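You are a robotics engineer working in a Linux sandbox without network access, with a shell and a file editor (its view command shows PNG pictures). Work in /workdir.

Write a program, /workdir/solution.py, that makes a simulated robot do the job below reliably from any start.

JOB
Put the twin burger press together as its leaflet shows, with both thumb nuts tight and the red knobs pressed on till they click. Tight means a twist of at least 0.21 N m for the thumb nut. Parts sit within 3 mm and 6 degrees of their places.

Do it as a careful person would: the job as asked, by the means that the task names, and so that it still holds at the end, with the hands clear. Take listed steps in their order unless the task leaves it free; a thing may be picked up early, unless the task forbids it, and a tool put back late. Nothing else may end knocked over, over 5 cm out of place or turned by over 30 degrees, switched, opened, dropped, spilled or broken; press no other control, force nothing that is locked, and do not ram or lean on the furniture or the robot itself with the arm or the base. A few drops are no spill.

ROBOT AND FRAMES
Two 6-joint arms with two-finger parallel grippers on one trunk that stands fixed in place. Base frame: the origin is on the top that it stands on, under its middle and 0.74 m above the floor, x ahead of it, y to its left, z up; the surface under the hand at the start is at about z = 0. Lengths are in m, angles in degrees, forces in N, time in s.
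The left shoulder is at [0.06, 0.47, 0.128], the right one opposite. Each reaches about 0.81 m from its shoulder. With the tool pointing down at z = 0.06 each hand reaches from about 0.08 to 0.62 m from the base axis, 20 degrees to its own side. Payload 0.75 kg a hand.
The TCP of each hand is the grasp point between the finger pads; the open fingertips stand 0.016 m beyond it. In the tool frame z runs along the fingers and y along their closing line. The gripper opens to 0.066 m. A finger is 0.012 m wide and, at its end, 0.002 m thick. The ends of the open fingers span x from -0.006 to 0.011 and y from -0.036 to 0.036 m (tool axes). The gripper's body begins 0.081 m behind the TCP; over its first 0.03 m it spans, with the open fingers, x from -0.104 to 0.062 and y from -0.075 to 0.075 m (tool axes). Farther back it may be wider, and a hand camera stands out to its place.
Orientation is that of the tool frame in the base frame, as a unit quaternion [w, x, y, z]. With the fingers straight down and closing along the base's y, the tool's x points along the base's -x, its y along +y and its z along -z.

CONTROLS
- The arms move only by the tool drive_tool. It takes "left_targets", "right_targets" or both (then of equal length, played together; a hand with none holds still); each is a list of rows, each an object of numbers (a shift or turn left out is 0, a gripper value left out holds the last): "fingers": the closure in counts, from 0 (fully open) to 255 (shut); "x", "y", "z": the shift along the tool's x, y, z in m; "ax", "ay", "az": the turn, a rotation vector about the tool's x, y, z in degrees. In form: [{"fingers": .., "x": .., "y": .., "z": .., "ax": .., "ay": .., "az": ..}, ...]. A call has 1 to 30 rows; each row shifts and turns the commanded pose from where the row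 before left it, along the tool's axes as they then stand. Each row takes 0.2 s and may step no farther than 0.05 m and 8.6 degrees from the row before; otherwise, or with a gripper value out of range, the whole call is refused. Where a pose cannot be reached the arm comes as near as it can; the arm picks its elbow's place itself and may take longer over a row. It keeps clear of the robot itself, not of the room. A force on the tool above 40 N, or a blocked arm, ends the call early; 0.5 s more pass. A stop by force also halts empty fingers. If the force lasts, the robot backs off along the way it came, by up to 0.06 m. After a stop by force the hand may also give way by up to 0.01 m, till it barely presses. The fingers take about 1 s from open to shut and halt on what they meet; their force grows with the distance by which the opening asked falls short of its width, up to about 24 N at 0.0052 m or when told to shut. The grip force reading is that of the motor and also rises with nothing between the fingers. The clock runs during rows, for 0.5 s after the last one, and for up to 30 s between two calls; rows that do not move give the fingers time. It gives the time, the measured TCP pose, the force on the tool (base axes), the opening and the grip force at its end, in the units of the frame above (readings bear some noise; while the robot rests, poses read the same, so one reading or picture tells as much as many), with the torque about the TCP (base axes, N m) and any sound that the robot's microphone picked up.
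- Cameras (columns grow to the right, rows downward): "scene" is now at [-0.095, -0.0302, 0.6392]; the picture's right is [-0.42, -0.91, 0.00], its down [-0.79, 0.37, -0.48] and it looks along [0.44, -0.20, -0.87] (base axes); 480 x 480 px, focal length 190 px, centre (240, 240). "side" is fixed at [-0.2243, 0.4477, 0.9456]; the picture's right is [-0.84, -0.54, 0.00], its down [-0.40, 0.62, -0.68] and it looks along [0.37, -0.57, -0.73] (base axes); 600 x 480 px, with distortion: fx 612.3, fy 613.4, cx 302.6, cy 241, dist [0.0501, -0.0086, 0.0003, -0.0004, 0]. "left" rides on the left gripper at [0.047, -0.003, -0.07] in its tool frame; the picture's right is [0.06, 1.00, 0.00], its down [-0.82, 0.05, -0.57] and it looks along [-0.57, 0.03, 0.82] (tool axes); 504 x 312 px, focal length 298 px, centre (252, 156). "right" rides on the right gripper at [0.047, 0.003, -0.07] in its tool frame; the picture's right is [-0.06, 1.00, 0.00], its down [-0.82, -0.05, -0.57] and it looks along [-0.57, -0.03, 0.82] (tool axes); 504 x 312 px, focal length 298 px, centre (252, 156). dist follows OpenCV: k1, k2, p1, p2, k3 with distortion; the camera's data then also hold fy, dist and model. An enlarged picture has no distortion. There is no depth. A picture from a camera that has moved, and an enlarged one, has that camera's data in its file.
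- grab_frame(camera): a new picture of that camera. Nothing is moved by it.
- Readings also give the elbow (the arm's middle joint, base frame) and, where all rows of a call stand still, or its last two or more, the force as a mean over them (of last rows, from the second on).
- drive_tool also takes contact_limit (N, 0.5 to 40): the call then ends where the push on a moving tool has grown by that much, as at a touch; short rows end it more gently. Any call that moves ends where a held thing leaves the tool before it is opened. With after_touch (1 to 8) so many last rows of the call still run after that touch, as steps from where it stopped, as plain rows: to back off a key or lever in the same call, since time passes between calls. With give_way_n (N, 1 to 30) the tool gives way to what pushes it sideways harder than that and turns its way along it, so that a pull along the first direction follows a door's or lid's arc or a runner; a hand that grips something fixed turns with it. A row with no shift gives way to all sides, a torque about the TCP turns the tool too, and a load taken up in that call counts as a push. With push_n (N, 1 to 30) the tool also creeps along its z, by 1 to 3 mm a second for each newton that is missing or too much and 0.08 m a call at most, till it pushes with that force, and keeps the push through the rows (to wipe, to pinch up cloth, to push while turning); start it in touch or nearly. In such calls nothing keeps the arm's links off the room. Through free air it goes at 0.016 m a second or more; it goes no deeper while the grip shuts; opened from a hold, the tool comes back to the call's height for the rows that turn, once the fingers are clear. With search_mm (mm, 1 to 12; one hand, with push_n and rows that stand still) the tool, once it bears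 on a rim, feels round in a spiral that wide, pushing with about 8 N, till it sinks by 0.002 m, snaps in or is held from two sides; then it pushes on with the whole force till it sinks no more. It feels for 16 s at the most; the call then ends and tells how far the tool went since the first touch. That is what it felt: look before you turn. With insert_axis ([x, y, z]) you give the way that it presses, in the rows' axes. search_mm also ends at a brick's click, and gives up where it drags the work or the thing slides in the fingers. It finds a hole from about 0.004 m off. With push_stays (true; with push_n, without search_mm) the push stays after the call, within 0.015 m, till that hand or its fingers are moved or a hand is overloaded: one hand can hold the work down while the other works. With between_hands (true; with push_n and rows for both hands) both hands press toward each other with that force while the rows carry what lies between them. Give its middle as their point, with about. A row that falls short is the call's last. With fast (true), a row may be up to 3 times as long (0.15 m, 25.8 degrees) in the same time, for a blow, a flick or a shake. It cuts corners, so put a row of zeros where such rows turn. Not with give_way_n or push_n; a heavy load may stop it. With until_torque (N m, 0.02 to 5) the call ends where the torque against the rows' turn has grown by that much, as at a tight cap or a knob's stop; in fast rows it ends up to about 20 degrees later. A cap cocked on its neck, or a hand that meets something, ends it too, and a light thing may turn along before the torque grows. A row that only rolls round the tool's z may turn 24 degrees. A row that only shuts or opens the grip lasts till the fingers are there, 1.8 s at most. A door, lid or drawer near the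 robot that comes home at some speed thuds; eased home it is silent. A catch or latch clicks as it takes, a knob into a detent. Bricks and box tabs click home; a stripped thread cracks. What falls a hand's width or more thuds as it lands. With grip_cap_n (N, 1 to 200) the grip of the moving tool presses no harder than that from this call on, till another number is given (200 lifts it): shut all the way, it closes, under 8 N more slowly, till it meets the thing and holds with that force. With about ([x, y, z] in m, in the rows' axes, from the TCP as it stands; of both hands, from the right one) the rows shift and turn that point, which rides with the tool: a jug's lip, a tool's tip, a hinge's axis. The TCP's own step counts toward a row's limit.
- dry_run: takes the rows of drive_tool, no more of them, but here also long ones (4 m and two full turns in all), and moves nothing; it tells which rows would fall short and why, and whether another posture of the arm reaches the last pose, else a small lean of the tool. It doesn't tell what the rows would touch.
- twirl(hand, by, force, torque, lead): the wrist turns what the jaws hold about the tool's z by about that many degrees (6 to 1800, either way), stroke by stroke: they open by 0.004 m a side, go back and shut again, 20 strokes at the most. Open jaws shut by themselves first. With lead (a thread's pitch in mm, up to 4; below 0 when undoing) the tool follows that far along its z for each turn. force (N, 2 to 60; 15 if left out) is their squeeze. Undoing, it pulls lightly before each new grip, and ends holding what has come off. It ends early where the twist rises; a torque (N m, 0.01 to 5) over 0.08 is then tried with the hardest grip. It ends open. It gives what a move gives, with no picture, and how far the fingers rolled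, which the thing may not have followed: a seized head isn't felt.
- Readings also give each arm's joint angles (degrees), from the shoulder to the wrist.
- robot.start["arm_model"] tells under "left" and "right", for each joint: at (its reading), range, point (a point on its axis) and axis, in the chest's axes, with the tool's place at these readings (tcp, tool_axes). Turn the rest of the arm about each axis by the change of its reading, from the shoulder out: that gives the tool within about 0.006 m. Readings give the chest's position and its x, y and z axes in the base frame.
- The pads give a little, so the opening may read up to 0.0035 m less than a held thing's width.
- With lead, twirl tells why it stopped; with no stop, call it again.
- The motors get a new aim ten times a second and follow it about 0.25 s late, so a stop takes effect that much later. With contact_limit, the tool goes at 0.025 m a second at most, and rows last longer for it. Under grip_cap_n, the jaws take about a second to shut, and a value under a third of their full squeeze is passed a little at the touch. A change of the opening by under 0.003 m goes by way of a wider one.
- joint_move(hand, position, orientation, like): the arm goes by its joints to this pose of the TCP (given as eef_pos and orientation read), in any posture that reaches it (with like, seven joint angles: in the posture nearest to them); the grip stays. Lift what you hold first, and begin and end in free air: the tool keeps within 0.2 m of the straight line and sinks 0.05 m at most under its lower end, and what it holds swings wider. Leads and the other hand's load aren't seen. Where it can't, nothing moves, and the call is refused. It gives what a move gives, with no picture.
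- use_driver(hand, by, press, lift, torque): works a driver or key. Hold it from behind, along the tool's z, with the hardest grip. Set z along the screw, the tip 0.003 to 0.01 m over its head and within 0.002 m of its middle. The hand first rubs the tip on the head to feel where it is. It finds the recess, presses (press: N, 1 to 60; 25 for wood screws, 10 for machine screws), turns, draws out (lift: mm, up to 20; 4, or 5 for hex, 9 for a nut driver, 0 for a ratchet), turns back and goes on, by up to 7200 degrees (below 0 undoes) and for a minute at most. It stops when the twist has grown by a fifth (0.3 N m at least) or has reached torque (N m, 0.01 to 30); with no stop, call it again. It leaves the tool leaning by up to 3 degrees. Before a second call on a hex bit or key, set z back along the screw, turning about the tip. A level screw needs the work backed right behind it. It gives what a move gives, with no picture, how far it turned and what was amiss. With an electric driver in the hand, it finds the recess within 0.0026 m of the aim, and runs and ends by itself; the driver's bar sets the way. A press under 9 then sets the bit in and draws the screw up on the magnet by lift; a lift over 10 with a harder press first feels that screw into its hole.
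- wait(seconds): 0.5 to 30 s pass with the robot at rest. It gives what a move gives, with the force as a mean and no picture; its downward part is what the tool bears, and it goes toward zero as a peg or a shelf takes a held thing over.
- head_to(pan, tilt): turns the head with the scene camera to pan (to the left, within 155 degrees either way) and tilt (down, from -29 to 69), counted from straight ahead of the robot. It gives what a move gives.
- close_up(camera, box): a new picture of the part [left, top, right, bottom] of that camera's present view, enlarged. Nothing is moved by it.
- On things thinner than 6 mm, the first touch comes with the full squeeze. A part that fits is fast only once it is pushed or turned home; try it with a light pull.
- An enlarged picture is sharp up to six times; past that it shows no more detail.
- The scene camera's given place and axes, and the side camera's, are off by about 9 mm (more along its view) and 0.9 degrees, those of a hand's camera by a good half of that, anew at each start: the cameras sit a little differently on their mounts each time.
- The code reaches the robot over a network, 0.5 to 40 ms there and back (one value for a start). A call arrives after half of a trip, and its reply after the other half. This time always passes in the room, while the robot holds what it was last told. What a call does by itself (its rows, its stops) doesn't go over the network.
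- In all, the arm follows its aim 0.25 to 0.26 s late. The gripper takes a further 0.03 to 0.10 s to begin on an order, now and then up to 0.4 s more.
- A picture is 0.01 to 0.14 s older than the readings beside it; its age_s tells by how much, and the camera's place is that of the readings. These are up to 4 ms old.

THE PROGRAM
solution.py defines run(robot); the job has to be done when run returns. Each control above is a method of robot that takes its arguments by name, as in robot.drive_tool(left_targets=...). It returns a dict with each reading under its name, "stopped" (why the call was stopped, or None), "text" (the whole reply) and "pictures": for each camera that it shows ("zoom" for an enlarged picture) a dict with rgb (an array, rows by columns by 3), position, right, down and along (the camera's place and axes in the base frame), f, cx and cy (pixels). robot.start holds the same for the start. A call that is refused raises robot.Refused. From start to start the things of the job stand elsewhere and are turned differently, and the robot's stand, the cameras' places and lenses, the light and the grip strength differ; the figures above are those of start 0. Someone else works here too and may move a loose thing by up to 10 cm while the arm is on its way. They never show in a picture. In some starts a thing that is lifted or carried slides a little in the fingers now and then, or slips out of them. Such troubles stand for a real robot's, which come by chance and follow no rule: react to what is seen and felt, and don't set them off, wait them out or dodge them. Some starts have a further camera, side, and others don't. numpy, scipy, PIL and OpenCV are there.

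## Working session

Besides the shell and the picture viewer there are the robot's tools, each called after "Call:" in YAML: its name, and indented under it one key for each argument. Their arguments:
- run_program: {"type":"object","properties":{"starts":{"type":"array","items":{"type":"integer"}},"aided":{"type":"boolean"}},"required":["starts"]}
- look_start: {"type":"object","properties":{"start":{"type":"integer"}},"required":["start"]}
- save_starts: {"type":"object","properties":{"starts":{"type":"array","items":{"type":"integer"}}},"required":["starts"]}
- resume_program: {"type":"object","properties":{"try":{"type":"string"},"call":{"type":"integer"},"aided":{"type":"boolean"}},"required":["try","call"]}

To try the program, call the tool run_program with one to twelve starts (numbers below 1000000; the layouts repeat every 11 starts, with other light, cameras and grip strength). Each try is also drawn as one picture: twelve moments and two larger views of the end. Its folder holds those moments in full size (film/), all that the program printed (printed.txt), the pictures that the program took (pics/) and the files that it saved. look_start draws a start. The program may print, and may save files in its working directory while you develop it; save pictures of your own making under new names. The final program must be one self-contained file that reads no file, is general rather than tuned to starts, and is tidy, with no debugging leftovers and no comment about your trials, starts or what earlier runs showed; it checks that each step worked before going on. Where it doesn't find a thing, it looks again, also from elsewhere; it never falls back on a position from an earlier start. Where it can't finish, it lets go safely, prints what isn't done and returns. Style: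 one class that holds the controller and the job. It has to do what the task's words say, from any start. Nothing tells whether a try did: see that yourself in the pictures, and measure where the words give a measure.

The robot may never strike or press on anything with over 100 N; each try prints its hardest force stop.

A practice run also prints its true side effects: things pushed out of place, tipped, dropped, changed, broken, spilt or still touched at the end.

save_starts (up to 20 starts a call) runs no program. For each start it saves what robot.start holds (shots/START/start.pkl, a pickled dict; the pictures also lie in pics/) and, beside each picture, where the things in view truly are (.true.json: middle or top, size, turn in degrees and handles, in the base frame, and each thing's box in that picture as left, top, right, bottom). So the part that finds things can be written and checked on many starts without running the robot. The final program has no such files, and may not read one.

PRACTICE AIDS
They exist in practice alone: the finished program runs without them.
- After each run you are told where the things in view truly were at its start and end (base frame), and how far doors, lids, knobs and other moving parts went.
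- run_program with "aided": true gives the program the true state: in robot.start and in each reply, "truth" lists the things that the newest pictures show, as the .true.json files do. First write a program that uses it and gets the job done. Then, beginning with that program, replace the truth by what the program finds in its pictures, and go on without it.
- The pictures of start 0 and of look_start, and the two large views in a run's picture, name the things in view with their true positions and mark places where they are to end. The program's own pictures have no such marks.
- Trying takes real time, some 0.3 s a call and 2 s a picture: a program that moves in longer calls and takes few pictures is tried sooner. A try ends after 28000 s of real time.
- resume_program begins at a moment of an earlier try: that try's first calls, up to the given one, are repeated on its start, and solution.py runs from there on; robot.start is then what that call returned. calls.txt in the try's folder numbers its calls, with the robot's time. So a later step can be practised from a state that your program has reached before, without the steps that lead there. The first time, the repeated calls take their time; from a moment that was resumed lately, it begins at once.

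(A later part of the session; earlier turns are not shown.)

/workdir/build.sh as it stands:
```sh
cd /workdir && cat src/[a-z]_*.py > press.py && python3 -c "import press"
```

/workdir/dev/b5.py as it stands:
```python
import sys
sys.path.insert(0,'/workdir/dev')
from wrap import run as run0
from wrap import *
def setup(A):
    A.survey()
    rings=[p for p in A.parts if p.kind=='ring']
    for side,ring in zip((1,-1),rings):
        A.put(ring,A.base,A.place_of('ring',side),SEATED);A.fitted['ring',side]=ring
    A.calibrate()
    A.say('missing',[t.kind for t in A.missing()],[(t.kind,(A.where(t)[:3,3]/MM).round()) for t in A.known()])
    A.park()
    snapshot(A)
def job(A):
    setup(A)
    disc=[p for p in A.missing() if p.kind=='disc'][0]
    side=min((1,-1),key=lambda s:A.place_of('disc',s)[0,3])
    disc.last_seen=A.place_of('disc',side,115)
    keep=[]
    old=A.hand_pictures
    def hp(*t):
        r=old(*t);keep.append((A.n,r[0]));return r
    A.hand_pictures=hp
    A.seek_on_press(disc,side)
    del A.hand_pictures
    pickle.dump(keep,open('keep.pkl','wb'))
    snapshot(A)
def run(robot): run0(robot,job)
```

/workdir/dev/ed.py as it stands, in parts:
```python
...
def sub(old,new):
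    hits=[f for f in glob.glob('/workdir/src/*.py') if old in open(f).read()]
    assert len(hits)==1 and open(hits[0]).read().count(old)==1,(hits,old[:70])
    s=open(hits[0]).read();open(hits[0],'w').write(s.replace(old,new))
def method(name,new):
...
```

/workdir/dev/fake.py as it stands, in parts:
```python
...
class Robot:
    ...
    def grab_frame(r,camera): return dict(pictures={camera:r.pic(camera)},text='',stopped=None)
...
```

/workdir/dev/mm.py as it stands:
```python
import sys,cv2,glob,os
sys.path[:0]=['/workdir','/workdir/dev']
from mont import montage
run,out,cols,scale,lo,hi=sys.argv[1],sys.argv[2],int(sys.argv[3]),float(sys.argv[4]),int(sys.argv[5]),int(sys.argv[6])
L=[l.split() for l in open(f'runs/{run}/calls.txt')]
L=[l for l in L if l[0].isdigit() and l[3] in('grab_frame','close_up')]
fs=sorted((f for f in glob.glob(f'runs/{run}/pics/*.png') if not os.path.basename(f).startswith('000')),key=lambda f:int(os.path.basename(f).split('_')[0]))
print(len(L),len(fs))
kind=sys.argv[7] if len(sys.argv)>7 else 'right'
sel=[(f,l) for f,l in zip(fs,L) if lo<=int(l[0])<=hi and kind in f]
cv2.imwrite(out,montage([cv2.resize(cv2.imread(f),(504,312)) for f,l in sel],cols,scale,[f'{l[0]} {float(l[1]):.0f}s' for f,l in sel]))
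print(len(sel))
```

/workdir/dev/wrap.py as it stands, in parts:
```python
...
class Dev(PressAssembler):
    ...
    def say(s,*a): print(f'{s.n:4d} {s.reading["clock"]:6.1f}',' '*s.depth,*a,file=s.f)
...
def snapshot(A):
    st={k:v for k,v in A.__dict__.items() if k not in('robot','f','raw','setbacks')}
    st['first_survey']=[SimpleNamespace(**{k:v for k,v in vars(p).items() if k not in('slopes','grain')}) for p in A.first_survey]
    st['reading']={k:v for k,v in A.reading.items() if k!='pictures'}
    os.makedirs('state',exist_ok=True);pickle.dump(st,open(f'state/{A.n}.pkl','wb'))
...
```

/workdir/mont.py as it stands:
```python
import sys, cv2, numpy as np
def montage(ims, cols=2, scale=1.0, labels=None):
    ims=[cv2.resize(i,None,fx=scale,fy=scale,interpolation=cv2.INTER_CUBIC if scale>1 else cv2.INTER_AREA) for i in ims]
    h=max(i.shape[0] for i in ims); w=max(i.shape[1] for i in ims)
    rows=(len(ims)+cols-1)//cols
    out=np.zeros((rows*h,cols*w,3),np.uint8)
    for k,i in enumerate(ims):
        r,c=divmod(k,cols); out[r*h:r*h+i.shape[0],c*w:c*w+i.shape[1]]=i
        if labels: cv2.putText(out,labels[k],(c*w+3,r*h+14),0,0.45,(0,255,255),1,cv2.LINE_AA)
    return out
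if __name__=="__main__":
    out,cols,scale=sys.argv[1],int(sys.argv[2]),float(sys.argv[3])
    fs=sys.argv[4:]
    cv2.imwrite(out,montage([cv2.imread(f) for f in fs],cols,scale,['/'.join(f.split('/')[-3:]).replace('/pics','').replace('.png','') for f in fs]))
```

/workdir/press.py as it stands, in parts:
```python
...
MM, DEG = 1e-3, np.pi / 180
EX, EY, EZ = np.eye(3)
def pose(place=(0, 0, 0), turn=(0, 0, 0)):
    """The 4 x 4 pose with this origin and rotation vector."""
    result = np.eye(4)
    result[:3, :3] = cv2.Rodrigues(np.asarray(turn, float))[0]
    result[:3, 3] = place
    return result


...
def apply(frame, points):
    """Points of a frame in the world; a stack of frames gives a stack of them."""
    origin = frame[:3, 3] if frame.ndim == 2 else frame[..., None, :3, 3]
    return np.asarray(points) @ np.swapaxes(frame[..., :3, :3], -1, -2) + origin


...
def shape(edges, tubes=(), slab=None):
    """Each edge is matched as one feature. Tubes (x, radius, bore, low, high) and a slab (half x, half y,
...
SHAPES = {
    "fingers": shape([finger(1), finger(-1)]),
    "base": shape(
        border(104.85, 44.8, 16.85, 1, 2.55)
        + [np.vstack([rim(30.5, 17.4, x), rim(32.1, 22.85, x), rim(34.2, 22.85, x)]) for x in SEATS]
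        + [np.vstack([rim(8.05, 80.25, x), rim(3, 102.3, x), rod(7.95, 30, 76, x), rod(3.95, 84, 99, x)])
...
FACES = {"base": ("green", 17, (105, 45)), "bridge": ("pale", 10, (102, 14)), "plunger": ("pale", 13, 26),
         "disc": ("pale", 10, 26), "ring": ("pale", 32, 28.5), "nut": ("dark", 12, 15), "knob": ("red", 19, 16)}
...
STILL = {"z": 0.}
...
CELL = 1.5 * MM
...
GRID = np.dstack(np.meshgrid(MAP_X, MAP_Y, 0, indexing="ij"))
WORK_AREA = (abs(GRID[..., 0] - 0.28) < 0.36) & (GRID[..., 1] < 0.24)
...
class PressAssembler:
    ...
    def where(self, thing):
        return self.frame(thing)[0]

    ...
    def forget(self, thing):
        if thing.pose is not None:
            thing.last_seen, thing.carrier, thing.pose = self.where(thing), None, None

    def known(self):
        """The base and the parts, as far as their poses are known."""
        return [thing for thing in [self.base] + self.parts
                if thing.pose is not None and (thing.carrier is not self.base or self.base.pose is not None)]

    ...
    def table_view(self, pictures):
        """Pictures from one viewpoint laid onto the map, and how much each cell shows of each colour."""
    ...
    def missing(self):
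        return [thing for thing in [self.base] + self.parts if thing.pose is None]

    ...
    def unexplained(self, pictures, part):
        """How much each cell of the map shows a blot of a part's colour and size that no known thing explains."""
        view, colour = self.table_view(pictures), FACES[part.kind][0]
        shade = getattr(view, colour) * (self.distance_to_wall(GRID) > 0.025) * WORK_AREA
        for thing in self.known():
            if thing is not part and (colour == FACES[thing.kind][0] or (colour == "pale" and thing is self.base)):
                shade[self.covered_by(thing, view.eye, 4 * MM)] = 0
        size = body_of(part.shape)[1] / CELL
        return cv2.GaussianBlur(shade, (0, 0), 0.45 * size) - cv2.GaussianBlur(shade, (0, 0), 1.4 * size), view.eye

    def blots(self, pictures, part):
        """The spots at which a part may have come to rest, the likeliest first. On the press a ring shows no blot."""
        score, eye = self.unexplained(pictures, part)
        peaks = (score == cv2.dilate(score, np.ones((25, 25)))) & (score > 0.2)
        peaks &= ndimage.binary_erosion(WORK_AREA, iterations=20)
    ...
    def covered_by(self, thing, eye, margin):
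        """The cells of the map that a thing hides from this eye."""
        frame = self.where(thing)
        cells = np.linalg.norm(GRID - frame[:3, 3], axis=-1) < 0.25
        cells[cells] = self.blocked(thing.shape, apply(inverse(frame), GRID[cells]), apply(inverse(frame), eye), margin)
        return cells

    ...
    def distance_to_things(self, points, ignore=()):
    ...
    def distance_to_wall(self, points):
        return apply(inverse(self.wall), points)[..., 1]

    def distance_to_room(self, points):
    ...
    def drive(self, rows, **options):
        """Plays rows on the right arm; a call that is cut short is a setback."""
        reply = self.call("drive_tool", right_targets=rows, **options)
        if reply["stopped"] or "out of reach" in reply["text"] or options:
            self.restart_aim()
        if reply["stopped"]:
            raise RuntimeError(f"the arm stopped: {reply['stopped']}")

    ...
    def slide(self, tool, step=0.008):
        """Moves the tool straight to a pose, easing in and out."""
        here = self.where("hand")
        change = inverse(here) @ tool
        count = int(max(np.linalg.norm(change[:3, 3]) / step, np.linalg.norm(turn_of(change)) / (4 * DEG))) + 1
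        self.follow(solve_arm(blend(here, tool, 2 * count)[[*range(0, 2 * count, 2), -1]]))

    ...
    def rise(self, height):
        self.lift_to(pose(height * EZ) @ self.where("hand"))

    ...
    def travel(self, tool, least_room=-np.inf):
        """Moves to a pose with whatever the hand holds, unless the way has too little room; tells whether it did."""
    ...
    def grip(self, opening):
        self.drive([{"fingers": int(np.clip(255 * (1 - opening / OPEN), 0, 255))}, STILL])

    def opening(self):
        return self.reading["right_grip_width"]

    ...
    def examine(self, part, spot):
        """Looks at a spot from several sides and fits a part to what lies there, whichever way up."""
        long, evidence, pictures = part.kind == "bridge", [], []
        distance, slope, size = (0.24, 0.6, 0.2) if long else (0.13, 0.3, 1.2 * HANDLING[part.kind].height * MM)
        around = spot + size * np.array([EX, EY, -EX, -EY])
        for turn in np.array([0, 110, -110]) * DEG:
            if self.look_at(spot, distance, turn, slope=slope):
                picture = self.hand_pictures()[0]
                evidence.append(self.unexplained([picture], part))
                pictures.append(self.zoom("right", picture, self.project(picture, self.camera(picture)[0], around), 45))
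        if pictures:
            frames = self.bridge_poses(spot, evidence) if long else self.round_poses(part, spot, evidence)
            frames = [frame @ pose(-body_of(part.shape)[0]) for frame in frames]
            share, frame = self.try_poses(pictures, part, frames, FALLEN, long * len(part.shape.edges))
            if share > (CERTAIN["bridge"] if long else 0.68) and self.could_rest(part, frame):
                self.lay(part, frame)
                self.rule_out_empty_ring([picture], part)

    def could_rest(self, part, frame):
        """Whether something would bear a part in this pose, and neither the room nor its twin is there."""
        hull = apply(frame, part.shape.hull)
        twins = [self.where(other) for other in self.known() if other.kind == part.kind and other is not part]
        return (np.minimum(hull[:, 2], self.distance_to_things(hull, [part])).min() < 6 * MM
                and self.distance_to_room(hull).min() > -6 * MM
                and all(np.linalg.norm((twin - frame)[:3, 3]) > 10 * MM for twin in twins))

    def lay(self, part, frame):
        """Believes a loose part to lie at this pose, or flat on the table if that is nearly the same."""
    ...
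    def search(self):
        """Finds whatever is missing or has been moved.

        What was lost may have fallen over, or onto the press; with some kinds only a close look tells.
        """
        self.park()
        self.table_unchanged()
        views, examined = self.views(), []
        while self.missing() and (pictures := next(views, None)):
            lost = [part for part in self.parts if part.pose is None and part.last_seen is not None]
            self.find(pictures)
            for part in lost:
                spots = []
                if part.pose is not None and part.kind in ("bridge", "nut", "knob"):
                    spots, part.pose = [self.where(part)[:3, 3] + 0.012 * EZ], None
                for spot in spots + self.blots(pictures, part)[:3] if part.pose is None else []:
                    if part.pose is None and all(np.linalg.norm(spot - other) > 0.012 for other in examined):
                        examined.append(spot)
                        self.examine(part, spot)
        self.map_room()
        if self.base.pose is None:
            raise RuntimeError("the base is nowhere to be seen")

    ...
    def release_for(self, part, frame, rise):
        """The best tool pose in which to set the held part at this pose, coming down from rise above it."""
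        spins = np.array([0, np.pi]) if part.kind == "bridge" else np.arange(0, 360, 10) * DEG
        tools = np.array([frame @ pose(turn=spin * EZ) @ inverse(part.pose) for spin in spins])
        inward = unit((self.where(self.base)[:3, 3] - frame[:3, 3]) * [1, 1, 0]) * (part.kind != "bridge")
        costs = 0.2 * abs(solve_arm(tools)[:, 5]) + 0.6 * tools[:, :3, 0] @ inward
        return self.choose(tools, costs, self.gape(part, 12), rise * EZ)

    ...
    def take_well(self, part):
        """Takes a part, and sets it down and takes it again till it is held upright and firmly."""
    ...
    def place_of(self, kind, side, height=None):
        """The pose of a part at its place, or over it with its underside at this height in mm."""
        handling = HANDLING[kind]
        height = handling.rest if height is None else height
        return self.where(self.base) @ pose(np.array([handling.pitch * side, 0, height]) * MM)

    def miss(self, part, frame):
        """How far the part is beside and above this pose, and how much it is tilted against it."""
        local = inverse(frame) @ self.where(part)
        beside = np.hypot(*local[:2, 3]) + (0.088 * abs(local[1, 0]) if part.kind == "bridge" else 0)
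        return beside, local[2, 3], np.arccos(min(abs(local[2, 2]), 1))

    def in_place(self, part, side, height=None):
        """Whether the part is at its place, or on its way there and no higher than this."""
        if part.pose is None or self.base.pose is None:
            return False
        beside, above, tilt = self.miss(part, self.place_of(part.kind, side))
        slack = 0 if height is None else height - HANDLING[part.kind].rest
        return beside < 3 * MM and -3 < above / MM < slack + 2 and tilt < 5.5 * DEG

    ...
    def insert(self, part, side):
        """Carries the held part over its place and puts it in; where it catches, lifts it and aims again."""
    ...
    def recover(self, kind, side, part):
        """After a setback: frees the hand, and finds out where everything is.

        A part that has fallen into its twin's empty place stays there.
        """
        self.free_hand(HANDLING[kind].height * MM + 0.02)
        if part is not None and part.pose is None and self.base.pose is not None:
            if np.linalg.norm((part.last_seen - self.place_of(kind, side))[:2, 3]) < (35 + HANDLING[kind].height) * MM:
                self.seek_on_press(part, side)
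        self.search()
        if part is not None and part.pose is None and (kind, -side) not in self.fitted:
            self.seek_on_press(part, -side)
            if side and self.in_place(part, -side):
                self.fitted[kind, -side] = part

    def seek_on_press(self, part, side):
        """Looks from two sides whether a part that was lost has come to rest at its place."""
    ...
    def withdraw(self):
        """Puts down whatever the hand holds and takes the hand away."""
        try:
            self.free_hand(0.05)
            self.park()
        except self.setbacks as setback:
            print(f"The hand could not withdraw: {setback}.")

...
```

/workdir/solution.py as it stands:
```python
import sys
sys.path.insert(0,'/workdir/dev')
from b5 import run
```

```bash
cd /workdir; cp keep_v6.py solution.py; grep -v " move " runs/067_start107/log.txt | cut -c1-260; ls runs/067_start107/state
```

```text
   0  258.3  >> survey
  10  265.1   fit#1 base ok 0.58 at [227.4 -99.3  -0. ] d [-6.9 -0.8 -0. ] tilt [-0. -0.] yaw 1.3
  10  265.1   fit#2 bridge NO 0.20 at [ 110.9 -280.7    0. ] d [0. 0. 0.] tilt [0. 0.] 
  10  265.1   fit#3 bridge NO 0.32 at [ 111.4 -265.7    0. ] d [0. 0. 0.] tilt [0. 0.] 
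  10  265.1   fit#4 bridge NO 0.19 at [ 110.3 -295.7    0. ] d [0. 0. 0.] tilt [0. 0.] 
  10  265.1   fit#5 bridge NO 0.27 at [ 111.9 -250.8    0. ] d [0. 0. 0.] tilt [0. 0.] 
  10  265.1   fit#6 bridge NO 0.39 at [ 109.8 -310.7    0. ] d [0. 0. 0.] tilt [0. 0.] 
  10  265.1   fit#7 bridge NO 0.39 at [ 112.4 -235.8    0. ] d [0. 0. 0.] tilt [0. 0.] 
  10  265.1   fit#8 bridge NO 0.14 at [ 109.3 -325.7    0. ] d [0. 0. 0.] tilt [0. 0.] 
  10  265.1   fit#9 bridge NO 0.27 at [ 596.7 -424.     0. ] d [0. 0. 0.] tilt [0. 0.] 
  10  265.1   fit#10 bridge NO 0.24 at [ 582.6 -418.9    0. ] d [0. 0. 0.] tilt [0. 0.] 
  10  265.1   fit#11 bridge NO 0.34 at [ 610.8 -429.1    0. ] d [0. 0. 0.] tilt [0. 0.] 
  10  265.1   fit#12 bridge NO 0.26 at [ 568.6 -413.7    0. ] d [0. 0. 0.] tilt [0. 0.] 
  10  265.1   fit#13 bridge NO 0.34 at [ 624.9 -434.3    0. ] d [0. 0. 0.] tilt [0. 0.] 
  10  265.1   fit#14 bridge NO 0.28 at [ 554.5 -408.6    0. ] d [0. 0. 0.] tilt [0. 0.] 
  10  265.1   fit#15 bridge NO 0.21 at [ 639.  -439.4    0. ] d [0. 0. 0.] tilt [0. 0.] 
  10  265.1   fit#16 bridge NO 0.23 at [ 546.5 -237.9    0. ] d [0. 0. 0.] tilt [0. 0.] 
  10  265.1   fit#17 bridge NO 0.17 at [ 547.1 -222.9    0. ] d [0. 0. 0.] tilt [0. 0.] 
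  10  265.1   fit#18 bridge NO 0.25 at [ 546.  -252.9    0. ] d [0. 0. 0.] tilt [0. 0.] 
  10  265.1   fit#19 bridge NO 0.24 at [ 547.6 -207.9    0. ] d [0. 0. 0.] tilt [0. 0.] 
  10  265.1   fit#20 bridge NO 0.26 at [ 545.5 -267.9    0. ] d [0. 0. 0.] tilt [0. 0.] 
  10  265.1   fit#21 bridge NO 0.28 at [ 548.1 -192.9    0. ] d [0. 0. 0.] tilt [0. 0.] 
  10  265.1   fit#22 bridge NO 0.25 at [ 545.  -282.9    0. ] d [0. 0. 0.] tilt [0. 0.] 
  10  265.1   fit#23 bridge NO 0.30 at [ 543.6 -322.1    0. ] d [0. 0. 0.] tilt [0. 0.] 
  10  265.1   fit#24 bridge NO 0.35 at [ 543.1 -307.1    0. ] d [0. 0. 0.] tilt [0. 0.] 
  10  265.1   fit#25 bridge NO 0.24 at [ 544.1 -337.1    0. ] d [0. 0. 0.] tilt [0. 0.] 
  10  265.1   fit#26 bridge NO 0.28 at [ 542.5 -292.1    0. ] d [0. 0. 0.] tilt [0. 0.] 
  10  265.1   fit#27 bridge NO 0.24 at [ 544.6 -352.1    0. ] d [0. 0. 0.] tilt [0. 0.] 
  10  265.1   fit#28 bridge NO 0.23 at [ 542.  -277.1    0. ] d [0. 0. 0.] tilt [0. 0.] 
  10  265.1   fit#29 bridge NO 0.28 at [ 545.1 -367.1    0. ] d [0. 0. 0.] tilt [0. 0.] 
  10  265.1   fit#30 bridge NO 0.26 at [ 546.5 -206.9    0. ] d [0. 0. 0.] tilt [0. 0.] 
  10  265.1   fit#31 bridge NO 0.28 at [ 547.1 -191.9    0. ] d [0. 0. 0.] tilt [0. 0.] 
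  10  265.1   fit#32 bridge NO 0.22 at [ 546.  -221.9    0. ] d [0. 0. 0.] tilt [0. 0.] 
  10  265.1   fit#33 bridge NO 0.28 at [ 547.6 -176.9    0. ] d [0. 0. 0.] tilt [0. 0.] 
  10  265.1   fit#34 bridge NO 0.23 at [ 545.5 -236.9    0. ] d [0. 0. 0.] tilt [0. 0.] 
  10  265.1   fit#35 bridge NO 0.27 at [ 548.1 -161.9    0. ] d [0. 0. 0.] tilt [0. 0.] 
  10  265.1   fit#36 bridge NO 0.25 at [ 545.  -251.9    0. ] d [0. 0. 0.] tilt [0. 0.] 
  10  265.1   fit#37 bridge NO 0.23 at [548.  -96.1   0. ] d [0. 0. 0.] tilt [0. 0.] 
  10  265.1   fit#38 bridge NO 0.22 at [548.5 -81.1   0. ] d [0. 0. 0.] tilt [0. 0.] 
  10  265.1   fit#39 bridge NO 0.25 at [ 547.5 -111.1    0. ] d [0. 0. 0.] tilt [0. 0.] 
  10  265.1   fit#40 bridge NO 0.18 at [549.1 -66.1   0. ] d [0. 0. 0.] tilt [0. 0.] 
  10  265.1   fit#41 bridge NO 0.23 at [ 547.  -126.1    0. ] d [0. 0. 0.] tilt [0. 0.] 
  10  265.1   fit#42 bridge NO 0.19 at [549.6 -51.2   0. ] d [0. 0. 0.] tilt [0. 0.] 
  10  265.1   fit#43 bridge NO 0.26 at [ 546.4 -141.1    0. ] d [0. 0. 0.] tilt [0. 0.] 
  10  265.1   fit#44 plunger ok 0.80 at [ 330.6 -348.8    0. ] d [-4.2 -1.5  0. ] tilt [0. 0.] 
  10  265.1   fit#45 plunger ok 0.72 at [ 251.6 -535.2    0. ] d [-0.9 -5.7  0. ] tilt [0. 0.] 
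  10  265.1   fit#46 disc ok 0.91 at [ 450.4 -167.9   -0. ] d [-6.   3.5 -0. ] tilt [ 0. -0.] 
  10  265.1   fit#47 disc NO 0.27 at [ -67.9 -378.2    0. ] d [0. 0. 0.] tilt [0. 0.] 
  10  265.1   fit#48 nut ok 0.91 at [ 222.4 -436.5   -0. ] d [-1.2 -3.4 -0. ] tilt [ 0. -0.] 
  10  265.1   fit#49 nut ok 0.88 at [ 477.6 -432.9   -0. ] d [-5.1  4.7 -0. ] tilt [ 0. -0.] 
  10  265.1   fit#50 knob ok 0.96 at [ 321.7 -272.1   -0. ] d [-1.8  0.9 -0. ] tilt [ 0. -0.] 
  10  265.1   fit#51 knob ok 0.98 at [ 206.9 -346.3   -0. ] d [-1.6 -2.  -0. ] tilt [ 0. -0.] 
  10  265.1  >> calibrate
  11  275.8   grip 24 -> 24.1
  14  277.3   grip 66 -> 66.0
  16  277.3   fit#52 fingers ok 0.99 at [ 340.2 -443.5  266.4] d [ 0. -0. -0.] tilt [-0.8  1.9] in hand [-0. -0.  0.] 180 
  17  277.3   choose q [ 67.6  15.7  70.6  -0.   93.7 142.7] lean 0 room 6.26
  21  284.3   choose q [ 78.8   6.   86.3 -10.   86.7  84.3] lean 10 room 4.41
  25  288.7   choose q [ 64.9  18.2  67.   -0.  104.8  -0. ] lean 10 room 5.73
  29  293.6   choose q [ 64.9 -20.1 118.7   0.   61.4  -0. ] lean 20 room 0.85
  33  297.6   choose q [ 69.5  13.3  74.2  -9.1  96.7 -66.2] lean 10 room 5.23
  37  303.0   choose q [  62.2   15.7   70.6    0.    93.7 -142.7] lean 0 room 7.58
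  40  307.7   fit#53 base ok 0.77 at [ 218.4 -107.2   -0. ] d [-16.5 -11.2  -0. ] tilt [-0. -0.] yaw 1.3
  40  307.7   fit#54 base ok 0.79 at [ 216.2 -106.8   -0. ] d [-2.2  0.4  0. ] tilt [ 0. -0.] yaw 0.6
  40  307.7  missing ['bridge', 'disc'] [('base', array([ 216., -107.,   -0.])), ('plunger', array([ 313., -360.,    0.])), ('plunger', array([ 230., -548.,    0.])), ('disc', array([ 433., -182.,   -0.])), ('ring', array([ 253., -107.,   17.])), ('ring', arra
  42  321.2  >> seek_on_press disc -1
  43  321.2   choose q [ 71.7   7.4 102.3   0.   70.4   0. ] lean 0 room 1.41
  47  326.6   choose q [ 71.4   7.7 101.8   0.   70.5 -90.3] lean 0 room 3.53
  50  331.6   fit#55 disc NO 0.40 at [ 180.2 -107.2   17. ] d [0. 0. 0.] tilt [ 0. -0.] on base [-36.  -0.  17.] 
  50  331.6   fit#56 disc NO 0.54 at [ 180.2 -107.2   46.2] d [0. 0. 0.] tilt [ 0. -0.] on base [-36.    0.   46.2] 
  50  331.6   fit#57 disc NO 0.54 at [ 180.2 -107.2   49. ] d [0. 0. 0.] tilt [ 0. -0.] on base [-36.   0.  49.] 
  50  331.6   FORGET disc
  50  331.6   fit#58 disc NO 0.02 at [ 180.2 -107.2   17. ] d [0. 0. 0.] tilt [ 0. -0.] on base [-36.  -0.  17.] 
  50  331.6   fit#59 disc NO 0.43 at [ 180.2 -107.2   46.2] d [0. 0. 0.] tilt [ 0. -0.] on base [-36.    0.   46.2] 
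  50  331.6   fit#60 disc NO 0.37 at [ 180.2 -107.2   49. ] d [0. 0. 0.] tilt [ 0. -0.] on base [-36.   0.  49.] 
  50  331.6   FORGET disc
  50  331.6   >> examine disc
  51  331.6    choose q [71.7  2.2 95.7  0.  82.1 -0. ] lean 0 room 4.79
  55  337.9    choose q [  69.7    5.8   91.2    0.    83.  -111.9] lean 0 room 4.70
  59  344.1    choose q [ 73.6   5.8  91.2  -0.   83.  111.9] lean 0 room 4.88
  63  354.9    try none
  63  354.9  errors [-0.9  0.1  0.   0.   0.1  1.6] [  1.3  -1.5 -11.9] wall 0.18690046019239703 real 99.76903510093689
42.pkl
63.pkl
```

```bash
cd /workdir; sed -n '/^def shape/,/^SHAPES/p' src/a_head.py | head -50; cat dev/off.py | head -40; cat dev/drops2.py | head -70
```

```text
def shape(edges, tubes=(), slab=None):
    """Each edge is matched as one feature. Tubes (x, radius, bore, low, high) and a slab (half x, half y,
    height) are the solid parts, and the hull is points on those."""
    features = np.concatenate([np.full(len(edge), number) for number, edge in enumerate(edges)])
    hull = [rim(radius, z, x)[::3] for x, radius, _, *ends in tubes for z in ends]
    if slab is not None:
        hull += [side[::3] for z in (0, slab[2]) for side in border(*slab[:2], z)]
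    return SimpleNamespace(edges=np.vstack(edges), features=features, tubes=np.reshape(tubes, (-1, 5)) * MM,
                           slab=None if slab is None else np.array(slab) * MM, hull=np.vstack(hull or edges)[:, :3])


def body_of(model):
    """The middle and the half width of a shape's slab, or else of its first tube."""
    if model.slab is not None:
        return model.slab[2] / 2 * EZ, model.slab[1]
    return model.tubes[0, 3:].mean() * EZ, model.tubes[0, 1]


def finger(side):
    """The outline of a fingertip as the hand camera sees it, drawn at an opening of twice HALF_GAP."""
    strokes = np.array([[[-9.6, 2.1, -6.3], [-1.9, 0, 14.8]], [[-0.6, -0.15, 15.8], [7.6, -0.05, 15.9]],
                        [[9.05, 3.4, 12], [11.85, 10.25, -2.8]]])
    return np.vstack([line(*stroke, step=1.1) for stroke in (strokes + HALF_GAP * EY) * [1, side, 1]])


HALF_GAP = 10
SEATS, POSTS = (-36, 36), (-88, 88)
SHAPES = {
import sys,pickle,glob,importlib,types
sys.path[:0]=['/workdir','/workdir/dev']
import numpy as np, cv2
from mont import montage
import lab
np.set_printoptions(suppress=True,linewidth=170,precision=2)
src=''.join(open(f).read() for f in sorted(glob.glob('/workdir/src/[a-z]_*.py')))
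open('/workdir/press.py','w').write(src)
from press import *
import press
NAMES={'press base':'base','press bridge':'bridge','mould ring':'ring','mould disc':'disc','press plunger':'plunger','thumb nut':'nut','push knob':'knob'}
def mk(st): return PressAssembler(types.SimpleNamespace(start=st,Refused=Exception))
def dev(A,p):
    A.reading=p['st'];q=A.develop(p,p['cam']=='right');q.tag=p['tag'];return q
def truth(run): return pickle.load(open(run+'/log.pkl','rb'))[0][2]
def tpose(t): return pose([*t['centre'][:2],0],[0,0,t['yaw']*DEG])
def overlay(A,p,things=None,sc=1):
    im=cv2.resize(p.rgb[...,::-1],None,fx=sc,fy=sc,interpolation=cv2.INTER_CUBIC);m=A.open_view(p)
    cs,_=cv2.findContours(m,cv2.RETR_LIST,cv2.CHAIN_APPROX_SIMPLE);cv2.drawContours(im,[(c*sc).astype(np.int32) for c in cs],-1,(255,200,0),1)
    for t in things or A.things:
        if t.pose is None: continue
        o=A.outline(p,t,m)
        if len(o.scale)<4: continue
        off,w=A.nearest_edges(p,o,.5*MM)
        for (a,b),k in zip((o.pixels+.5)*sc-.5,w): cv2.circle(im,(int(a*16),int(b*16)),14,(255,0,255) if k>.25 else (255,255,0),-1,cv2.LINE_AA,4)
    return im
def save(ims,cols,sc=1,labels=None,f='a'): cv2.imwrite(f'/workdir/tmp/{f}.png',montage(ims,cols,sc,labels))
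import sys; sys.path[:0]=['/workdir','/workdir/dev']
import wrap as W, pickle, copy, numpy as np
from press import *
def make(plan):
    """drop a part, then search for it and get a good hold, set it aside"""
    def job(A):
        for kind,where,lean,height in plan:
            try:
                part=A.choose_part(kind,1);A.take(part)
                spot=np.array([*where,0])
                yaw=heading(spot-SHOULDER)+np.pi/2*(lean!=0)
                A.travel(pointing(spot+height*EZ,yaw,lean*DEG,PINCH))
                A.grip(A.opening()+.006);A.drive([STILL]*10);A.grip(OPEN);A.forget(part)
                A.say('DROPPED',kind)
                for attempt in range(6):
                    try:
                        A.recover(kind,1,part);A.take_well(part);A.set_aside(part);print(kind,'ok',attempt);break
                    except RuntimeError as e: print(kind,e)
            except RuntimeError as e: print(kind,e)
        A.withdraw()
    return job
```

```bash
cd /workdir; ls runs | tail -60 | tr '\n' ' '; ls -d runs/*/state | tail -30 | tr '\n' ' '; cat > dev/u1.py <<'E'
import sys,pickle,types
sys.path[:0]=['/workdir','/workdir/dev']
import numpy as np,cv2
from press import *
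from mont import montage
def load(run,n):
    st=pickle.load(open(f'/workdir/runs/{run}/state/{n}.pkl','rb'))
    A=PressAssembler(types.SimpleNamespace(start=st['reading'],Refused=Exception));A.__dict__.update(st)
    for t in A.things: t.shape=SHAPES[t.kind]
    return A
if __name__=='__main__':
    A=load('067_start107',63);keep=pickle.load(open('runs/067_start107/keep.pkl','rb'))
    ims=[]
    c=((A.where(A.base)[:3,3]-GRID[0,0])/CELL).astype(int);sl=np.s_[c[0]-110:c[0]+110,c[1]-110:c[1]+110]
    for pics in [A.first_survey]+[[p] for n,p in keep[2:]]:
        v=A.table_view(pics)
        m=np.zeros(v.pale.shape,bool)
        posts=SimpleNamespace(**{**vars(A.base),'shape':SimpleNamespace(tubes=A.base.shape.tubes[2:],slab=None)})
        m=A.covered_by(posts,v.eye,4*MM)
        sh=v.pale*~m
        size=26*MM/CELL
        d=cv2.GaussianBlur(sh,(0,0),.45*size)-cv2.GaussianBlur(sh,(0,0),1.4*size)
        print(d[sl].max())
        ims+=[np.uint8(np.dstack([m*.5,v.pale,v.pale])[sl]*255),np.uint8(np.dstack([d>.2,d.clip(0,1)*1.5,d.clip(0,1)*1.5]).clip(0,1)[sl]*255)]
    cv2.imwrite('m1.png',montage(ims,4,1.3,None))
E
python3 dev/u1.py
```

```text
049_start71 049_start72 049_start73 049_start74 049_start75 049_start76 049_start77 050_start15 051_start15 052_start15 053_start15 054_start15 055_start15 056_start77 057_start13 058_start13 059_start67 059_start68 059_start70 060_start78 060_start79 060_start80 060_start81 060_start82 060_start83 060_start84 060_start85 060_start86 060_start87 060_start88 061_start78 061_start79 061_start80 061_start83 062_start15 063_start15 064_start89 064_start90 064_start91 064_start92 064_start93 064_start94 064_start95 064_start96 064_start97 064_start98 064_start99 065_start100 065_start101 065_start102 065_start103 065_start104 065_start105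 065_start106 065_start107 065_start108 065_start109 065_start110 066_start107 067_start107 runs/041_start6/state runs/042_start6/state runs/043_start6/state runs/044_start7/state runs/045_start8/state runs/047_start8/state runs/048_start11/state runs/048_start12/state runs/048_start13/state runs/048_start14/state runs/048_start15/state runs/048_start16/state runs/048_start17/state runs/048_start18/state runs/051_start15/state runs/052_start15/state runs/053_start15/state runs/054_start15/state runs/055_start15/state runs/056_start77/state runs/059_start67/state runs/059_start68/state runs/059_start70/state runs/061_start78/state runs/061_start79/state runs/061_start80/state runs/061_start83/state runs/062_start15/state runs/063_start15/state runs/067_start107/state 0.6267873
0.5406394
0.5374555
0.586203
```

View /workdir/m1.png

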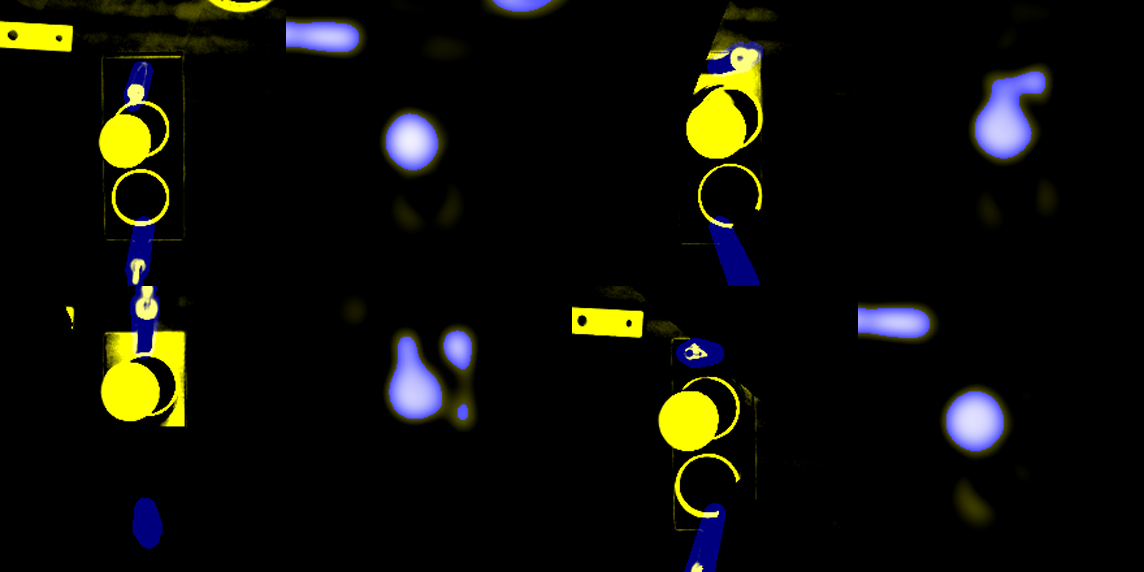

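```bash
cd /workdir; python3 dev/mm.py 065_start107 m2.png 7 0.4 746 1221; python3 - <<'E'
L=[l.split() for l in open('/workdir/runs/065_start107/calls.txt')]
s=''
for l in L[745:900]:
    c={'drive_tool':'d','grab_frame':'G','close_up':'z','dry_run':'?','joint_move':'J','head_to':'H'}.get(l[3],l[3])
    s+= (f' [{l[0]}]' if c=='G' else c)
print(s)
E
```

```text
509 509
84
 [746]zdddddddddd?dd [761]zzdddddzzzzzzz?d [778]z?d [782]z?dd [787]z?d [791]z?d [795]z?dd [800]z?d [804]?d [807]z?d [811]z?dd [816]z?d [820]?d [823]?d [826]z?d [830]z?dd [835]z?d [839]z?d [843]z?dd [848]z?dd [853]?d [856]z?d [860]z?dd [865]z?dd [870]z?d [874]z?dd [879]z?d [883]?d [886]z?d [890]z?dd [895]z?dd [900]
```

View /workdir/m2.png

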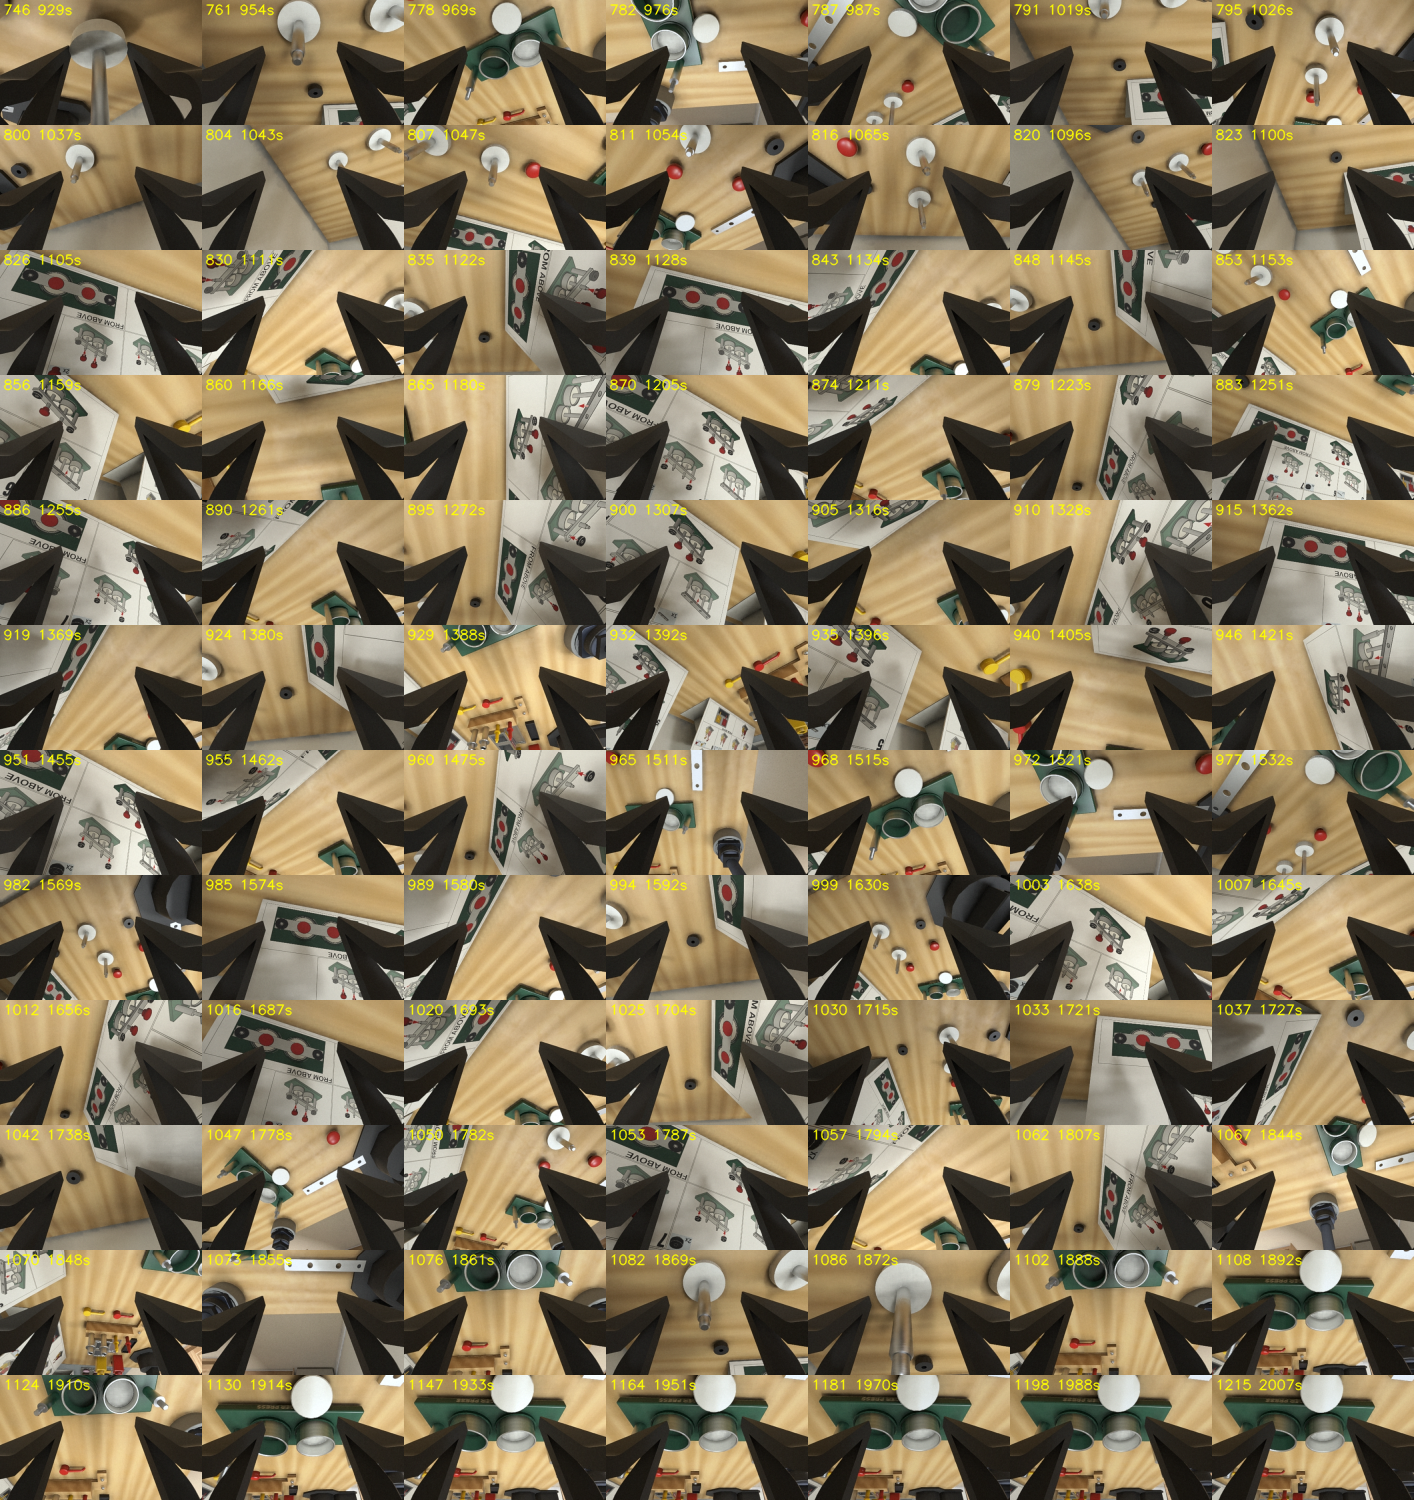

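```bash
cd /workdir; cat dev/ed.py; head -3 runs/067_start107/calls.txt; sed -n '248,252p' runs/067_start107/calls.txt; python3 - <<'E'
import sys
sys.path.insert(0,'dev')
from ed import *
sub('''        """How much each cell of the map shows a blot of a part's colour and size that no known thing explains."""
        view, colour = self.table_view(pictures), FACES[part.kind][0]
        shade = getattr(view, colour) * (self.distance_to_wall(GRID) > 0.025) * WORK_AREA
        for thing in self.known():
            if thing is not part and (colour == FACES[thing.kind][0] or (colour == "pale" and thing is self.base)):
                shade[self.covered_by(thing, view.eye, 4 * MM)] = 0
''','''        """How much each cell of the map shows a blot of a part's colour and size that no known thing explains.

        The pale posts and rims of the press are too thin to pass for a disc or a plunger that lies on them.
        """
        view, colour = self.table_view(pictures), FACES[part.kind][0]
        shade = getattr(view, colour) * (self.distance_to_wall(GRID) > 0.025) * WORK_AREA
        alike = {kind for kind in FACES if FACES[kind][0] == colour}
        if colour == "pale":
            alike = alike - {"ring"} if part.kind in ("disc", "plunger") else alike | {"base"}
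        for thing in self.known():
            if thing is not part and thing.kind in alike:
                shade[self.covered_by(thing, view.eye, 4 * MM)] = 0
''')
method('could_rest','''    def could_rest(self, part, frame):
        """Whether something would bear a part in this pose, and neither the room nor another part is there."""
        hull, press = apply(frame, part.shape.hull), [self.base, *self.fitted.values()]
        twins = [self.where(other) for other in self.known() if other.kind == part.kind and other is not part]
        return (np.minimum(hull[:, 2], self.distance_to_things(hull, [part])).min() < 6 * MM
                and self.distance_to_room(hull).min() > -6 * MM
                and all(np.linalg.norm((twin - frame)[:3, 3]) > 10 * MM for twin in twins)
                and (part.kind != "disc" or self.distance_to_things(hull.mean(0), [part, *press]) > 0))
''')
sub('''        What was lost may have fallen over, or onto the press; with some kinds only a close look tells.
''','''        What was lost may have fallen over, or onto the press; with some kinds only a close look tells.
        A part that shows again where it was lost may lean on something, and gets a close look too.
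''')
sub('''                    spots, part.pose = [self.where(part)[:3, 3] + 0.012 * EZ], None
''','''                    spots, part.pose = [self.where(part)[:3, 3] + 0.012 * EZ], None
                elif part.pose is not None and np.linalg.norm((part.pose - part.last_seen)[:3, 3]) < 0.02:
                    self.examine(part, part.pose[:3, 3] + 0.012 * EZ)
''')
E
sh build.sh; awk 'length>120' press.py; diff keep_v6.py press.py; cat dev/stress.py | head -50
```

```text
import glob
def sub(old,new):
    hits=[f for f in glob.glob('/workdir/src/*.py') if old in open(f).read()]
    assert len(hits)==1 and open(hits[0]).read().count(old)==1,(hits,old[:70])
    s=open(hits[0]).read();open(hits[0],'w').write(s.replace(old,new))
def method(name,new):
    import re
    for f in glob.glob('/workdir/src/*.py'):
        s=open(f).read()
        m=re.search(r'^(    @staticmethod\n)?    def '+name+r'\(.*?\n(?=\n    (def |@|# ----)|\n\ndef |\n?\Z)',s,re.S|re.M)
        if m:
            new=new.strip('\n')
            open(f,'w').write(s[:m.start()]+(new+'\n'+s[m.end():] if new else s[m.end()+1:]));return
    raise KeyError(name)
1 5.4 s drive_tool
2 7.6 s drive_tool
3 8.6 s head_to
248 307.8 s close_up
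249 317.9 s drive_tool
250 321.2 s drive_tool
251 321.4 s dry_run
252 326.6 s drive_tool
697c697,700
<         """How much each cell of the map shows a blot of a part's colour and size that no known thing explains."""
---
>         """How much each cell of the map shows a blot of a part's colour and size that no known thing explains.
> 
>         The pale posts and rims of the press are too thin to pass for a disc or a plunger that lies on them.
>         """
699a703,705
>         alike = {kind for kind in FACES if FACES[kind][0] == colour}
>         if colour == "pale":
>             alike = alike - {"ring"} if part.kind in ("disc", "plunger") else alike | {"base"}
701c707
<             if thing is not part and (colour == FACES[thing.kind][0] or (colour == "pale" and thing is self.base)):
---
>             if thing is not part and thing.kind in alike:
1116,1117c1122,1123
<         """Whether something would bear a part in this pose, and neither the room nor its twin is there."""
<         hull = apply(frame, part.shape.hull)
---
>         """Whether something would bear a part in this pose, and neither the room nor another part is there."""
>         hull, press = apply(frame, part.shape.hull), [self.base, *self.fitted.values()]
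1121c1127,1128
<                 and all(np.linalg.norm((twin - frame)[:3, 3]) > 10 * MM for twin in twins))
---
>                 and all(np.linalg.norm((twin - frame)[:3, 3]) > 10 * MM for twin in twins)
>                 and (part.kind != "disc" or self.distance_to_things(hull.mean(0), [part, *press]) > 0))
1133a1141
>         A part that shows again where it was lost may lean on something, and gets a close look too.
1144a1153,1154
>                 elif part.pose is not None and np.linalg.norm((part.pose - part.last_seen)[:3, 3]) < 0.02:
>                     self.examine(part, part.pose[:3, 3] + 0.012 * EZ)
"""Practice only: lets the held part fall at random moments."""
import sys; sys.path[:0]=['/workdir','/workdir/dev']
import wrap as W, numpy as np
from press import *
NAME={'knob':'push knob','nut':'thumb nut','plunger':'press plunger','disc':'mould disc','ring':'mould ring','bridge':'press bridge'}
class Stress(W.Dev):
    P=.4;left=None;step=None
    def do_step(s,kind,side):
        rng=np.random.default_rng([int(abs(s.errors[0])*1e7),STEPS.index((kind,side))])
        s.left=int(rng.integers(4,75)) if rng.random()<s.P else None;s.step=kind
        return super().do_step(kind,side)
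    def call(s,control,**k):
        rows=k.get('right_targets')
        if control=='drive_tool' and s.left is not None and s.held() is not None and s.held().kind==s.step and len(k)==1 and not any('fingers' in r for r in rows):
            if s.left>=len(rows): s.left-=len(rows)
            else:
                i=min(s.left,24);s.left=None;part=s.held()
                wide=int(255*(1-min(OPEN,s.opening()+.009)/OPEN))
                r=super().call(control,right_targets=rows[:i]+[dict(rows[i],fingers=wide)]+(rows[i+1:]+[STILL]*3)[:3])
                r=super().call(control,right_targets=[STILL,STILL,{'fingers':255},STILL])
                try: r=super().call('joint_move',hand='right',position=list(r['right_eef_pos']),orientation=list(r['right_orientation']),like=list(r['right_joint angles']))
                except s.robot.Refused as e: s.say('resync refused',e)
                r=dict(r,stopped='INJECTED drop')
                tr=[f"{np.round(np.array(t['centre'])/MM).astype(int)} t{t['tilt']:.0f}" for t in s.robot.grab_frame(camera='scene')['truth'] if t['name']==NAME[part.kind]]
                s.say('DROP',part.kind,'from',s.where(part)[:3,3]/MM,'open',s.opening(),'truth',*tr)
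                return r
        return super().call(control,**k)
def run(robot): W.run(robot,cls=Stress)
```

```bash
cd /workdir; python3 - <<'E'
import sys
sys.path.insert(0,'dev')
from ed import *
sub('''        if part is not None and part.pose is None and (kind, -side) not in self.fitted:
            self.seek_on_press(part, -side)
''','''        if part is None or (kind, -side) in self.fitted:
            return
        if part.pose is None or (side and self.miss(part, self.place_of(kind, -side))[0] < 6 * MM):
            self.seek_on_press(part, -side)
''')
E
sh build.sh; awk 'length>120' press.py
cat > dev/b6.py <<'E'
import sys
sys.path.insert(0,'/workdir/dev')
from wrap import run as run0
from wrap import *
def truth(A,name):
    return [f"{np.round(np.array(t['centre'])/MM).astype(int)} t{t['tilt']:.0f}" for t in A.robot.grab_frame(camera='scene').get('truth',[]) if t['name']==name]
def retrieve(A,kind,side,part):
    for attempt in range(5):
        try:
            A.recover(kind,side,part)
            if part is A.fitted.get((kind,-side)) or A.in_place(part,side): print(kind,'in a place',attempt);return False
            A.take_well(part);print(kind,'taken',attempt);return True
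        except RuntimeError as e: print(kind,e)
def drop(A,part,x,y,z):
    fr=A.where(A.base)@pose(np.array([x,y,z])*MM)
    tool=A.release_for(part,fr,.05)
    A.travel(pose(.05*EZ)@tool);A.slide(tool)
    A.grip(A.opening()+.008);A.drive([STILL]*6);A.forget(part);A.rise(.04)
    A.say('DROPPED',x,y,z,truth(A,{'disc':'mould disc','plunger':'press plunger'}[part.kind]))
def job(A):
    disc=[p for p in A.missing() if p.kind=='disc'][0]
    side=-1
    disc.last_seen=A.place_of('disc',side,115)
    ok=retrieve(A,'disc',side,disc)
    for x,y,z in (-20,-52,58),(3,12,58),(36,0,54):
        if not ok: break
        snapshot(A)
        drop(A,disc,x,y,z)
        ok=retrieve(A,'disc',side,disc)
    print(list(A.fitted));A.withdraw();snapshot(A)
def run(robot): run0(robot,job,state=('067_start107',42))
E
printf "import sys\nsys.path.insert(0,'/workdir/dev')\nfrom b6 import run\n" > solution.py
```

```text
(no output)
```

Call:
resume_program:
  try: "067_start107"
  call: 250
  aided: true

```text
start 107: the program ran to its end; ended at 621 s after 188 calls; force stops 0; side effects: none; picture: runs/068_start107/film.png
truly, at the start (base frame, m): press base middle [0.211, -0.104, 0.051], turned 1.0 degrees; press bridge middle [0.085, -0.288, 0.005], turned 87.0 degrees; mould ring middle [0.39, -0.023, 0.016], turned -26.0 degrees; mould disc middle [0.432, -0.178, 0.005], turned 141.0 degrees; press plunger middle [0.312, -0.355, 0.047], turned 84.0 degrees; mould ring middle [0.437, -0.334, 0.016], turned 105.0 degrees; mould disc middle [0.297, 0.008, 0.005], turned 84.0 degrees; press plunger middle [0.23, -0.541, 0.047], turned -53.0 degrees; thumb nut middle [0.457, -0.443, 0.008], turned -173.0 degrees; push knob middle [0.184, -0.352, 0.013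], turned 67.0 degrees; thumb nut middle [0.201, -0.442, 0.008], turned 54.0 degrees; push knob middle [0.3, -0.28, 0.013], turned -126.0 degrees; pump spout middle [0.309, 0.128, 0.011], turned -90.0 degrees; pump plunger middle [0.275, 0.215, 0.061], turned 90.0 degrees; pump plunger middle [0.323, 0.215, 0.061], turned 90.0 degrees; pump barrel middle [0.371, 0.215, 0.067], turned 90.0 degrees
truly, at the end (base frame, m): press base middle [0.211, -0.104, 0.051], turned 1.0 degrees; press bridge middle [0.085, -0.288, 0.005], turned 87.0 degrees; mould ring middle [0.175, -0.104, 0.033], turned -35.0 degrees; mould disc middle [0.432, -0.178, 0.005], turned 141.0 degrees; press plunger middle [0.312, -0.355, 0.047], turned 84.0 degrees; mould ring middle [0.248, -0.104, 0.033], turned -134.0 degrees; mould disc middle [0.249, -0.103, 0.022], turned -146.0 degrees; press plunger middle [0.23, -0.541, 0.047], turned -53.0 degrees; thumb nut middle [0.457, -0.443, 0.008], turned -173.0 degrees; push knob middle [0.184, -0.352, 0.013], turned 67.0 degrees; thumb nut middle [0.201, -0.442, 0.008], turned 54.0 degrees; push knob middle [0.3, -0.28, 0.013], turned -126.0 degrees; mustard jar middle [0.34, 0.515, 0.053], turned -93.0 degrees; ketchup jar middle [0.24, 0.515, 0.053], turned -86.0 degrees; pump stand middle [0.333, 0.36, 0.02], turned -90.0 degrees; screw collar middle [0.325, 0.603, 0.009], turned 90.0 degrees
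disc taken 0
disc taken 0
disc taken 0
disc in a place 0
[('ring', 1), ('ring', -1), ('disc', 1)]
```

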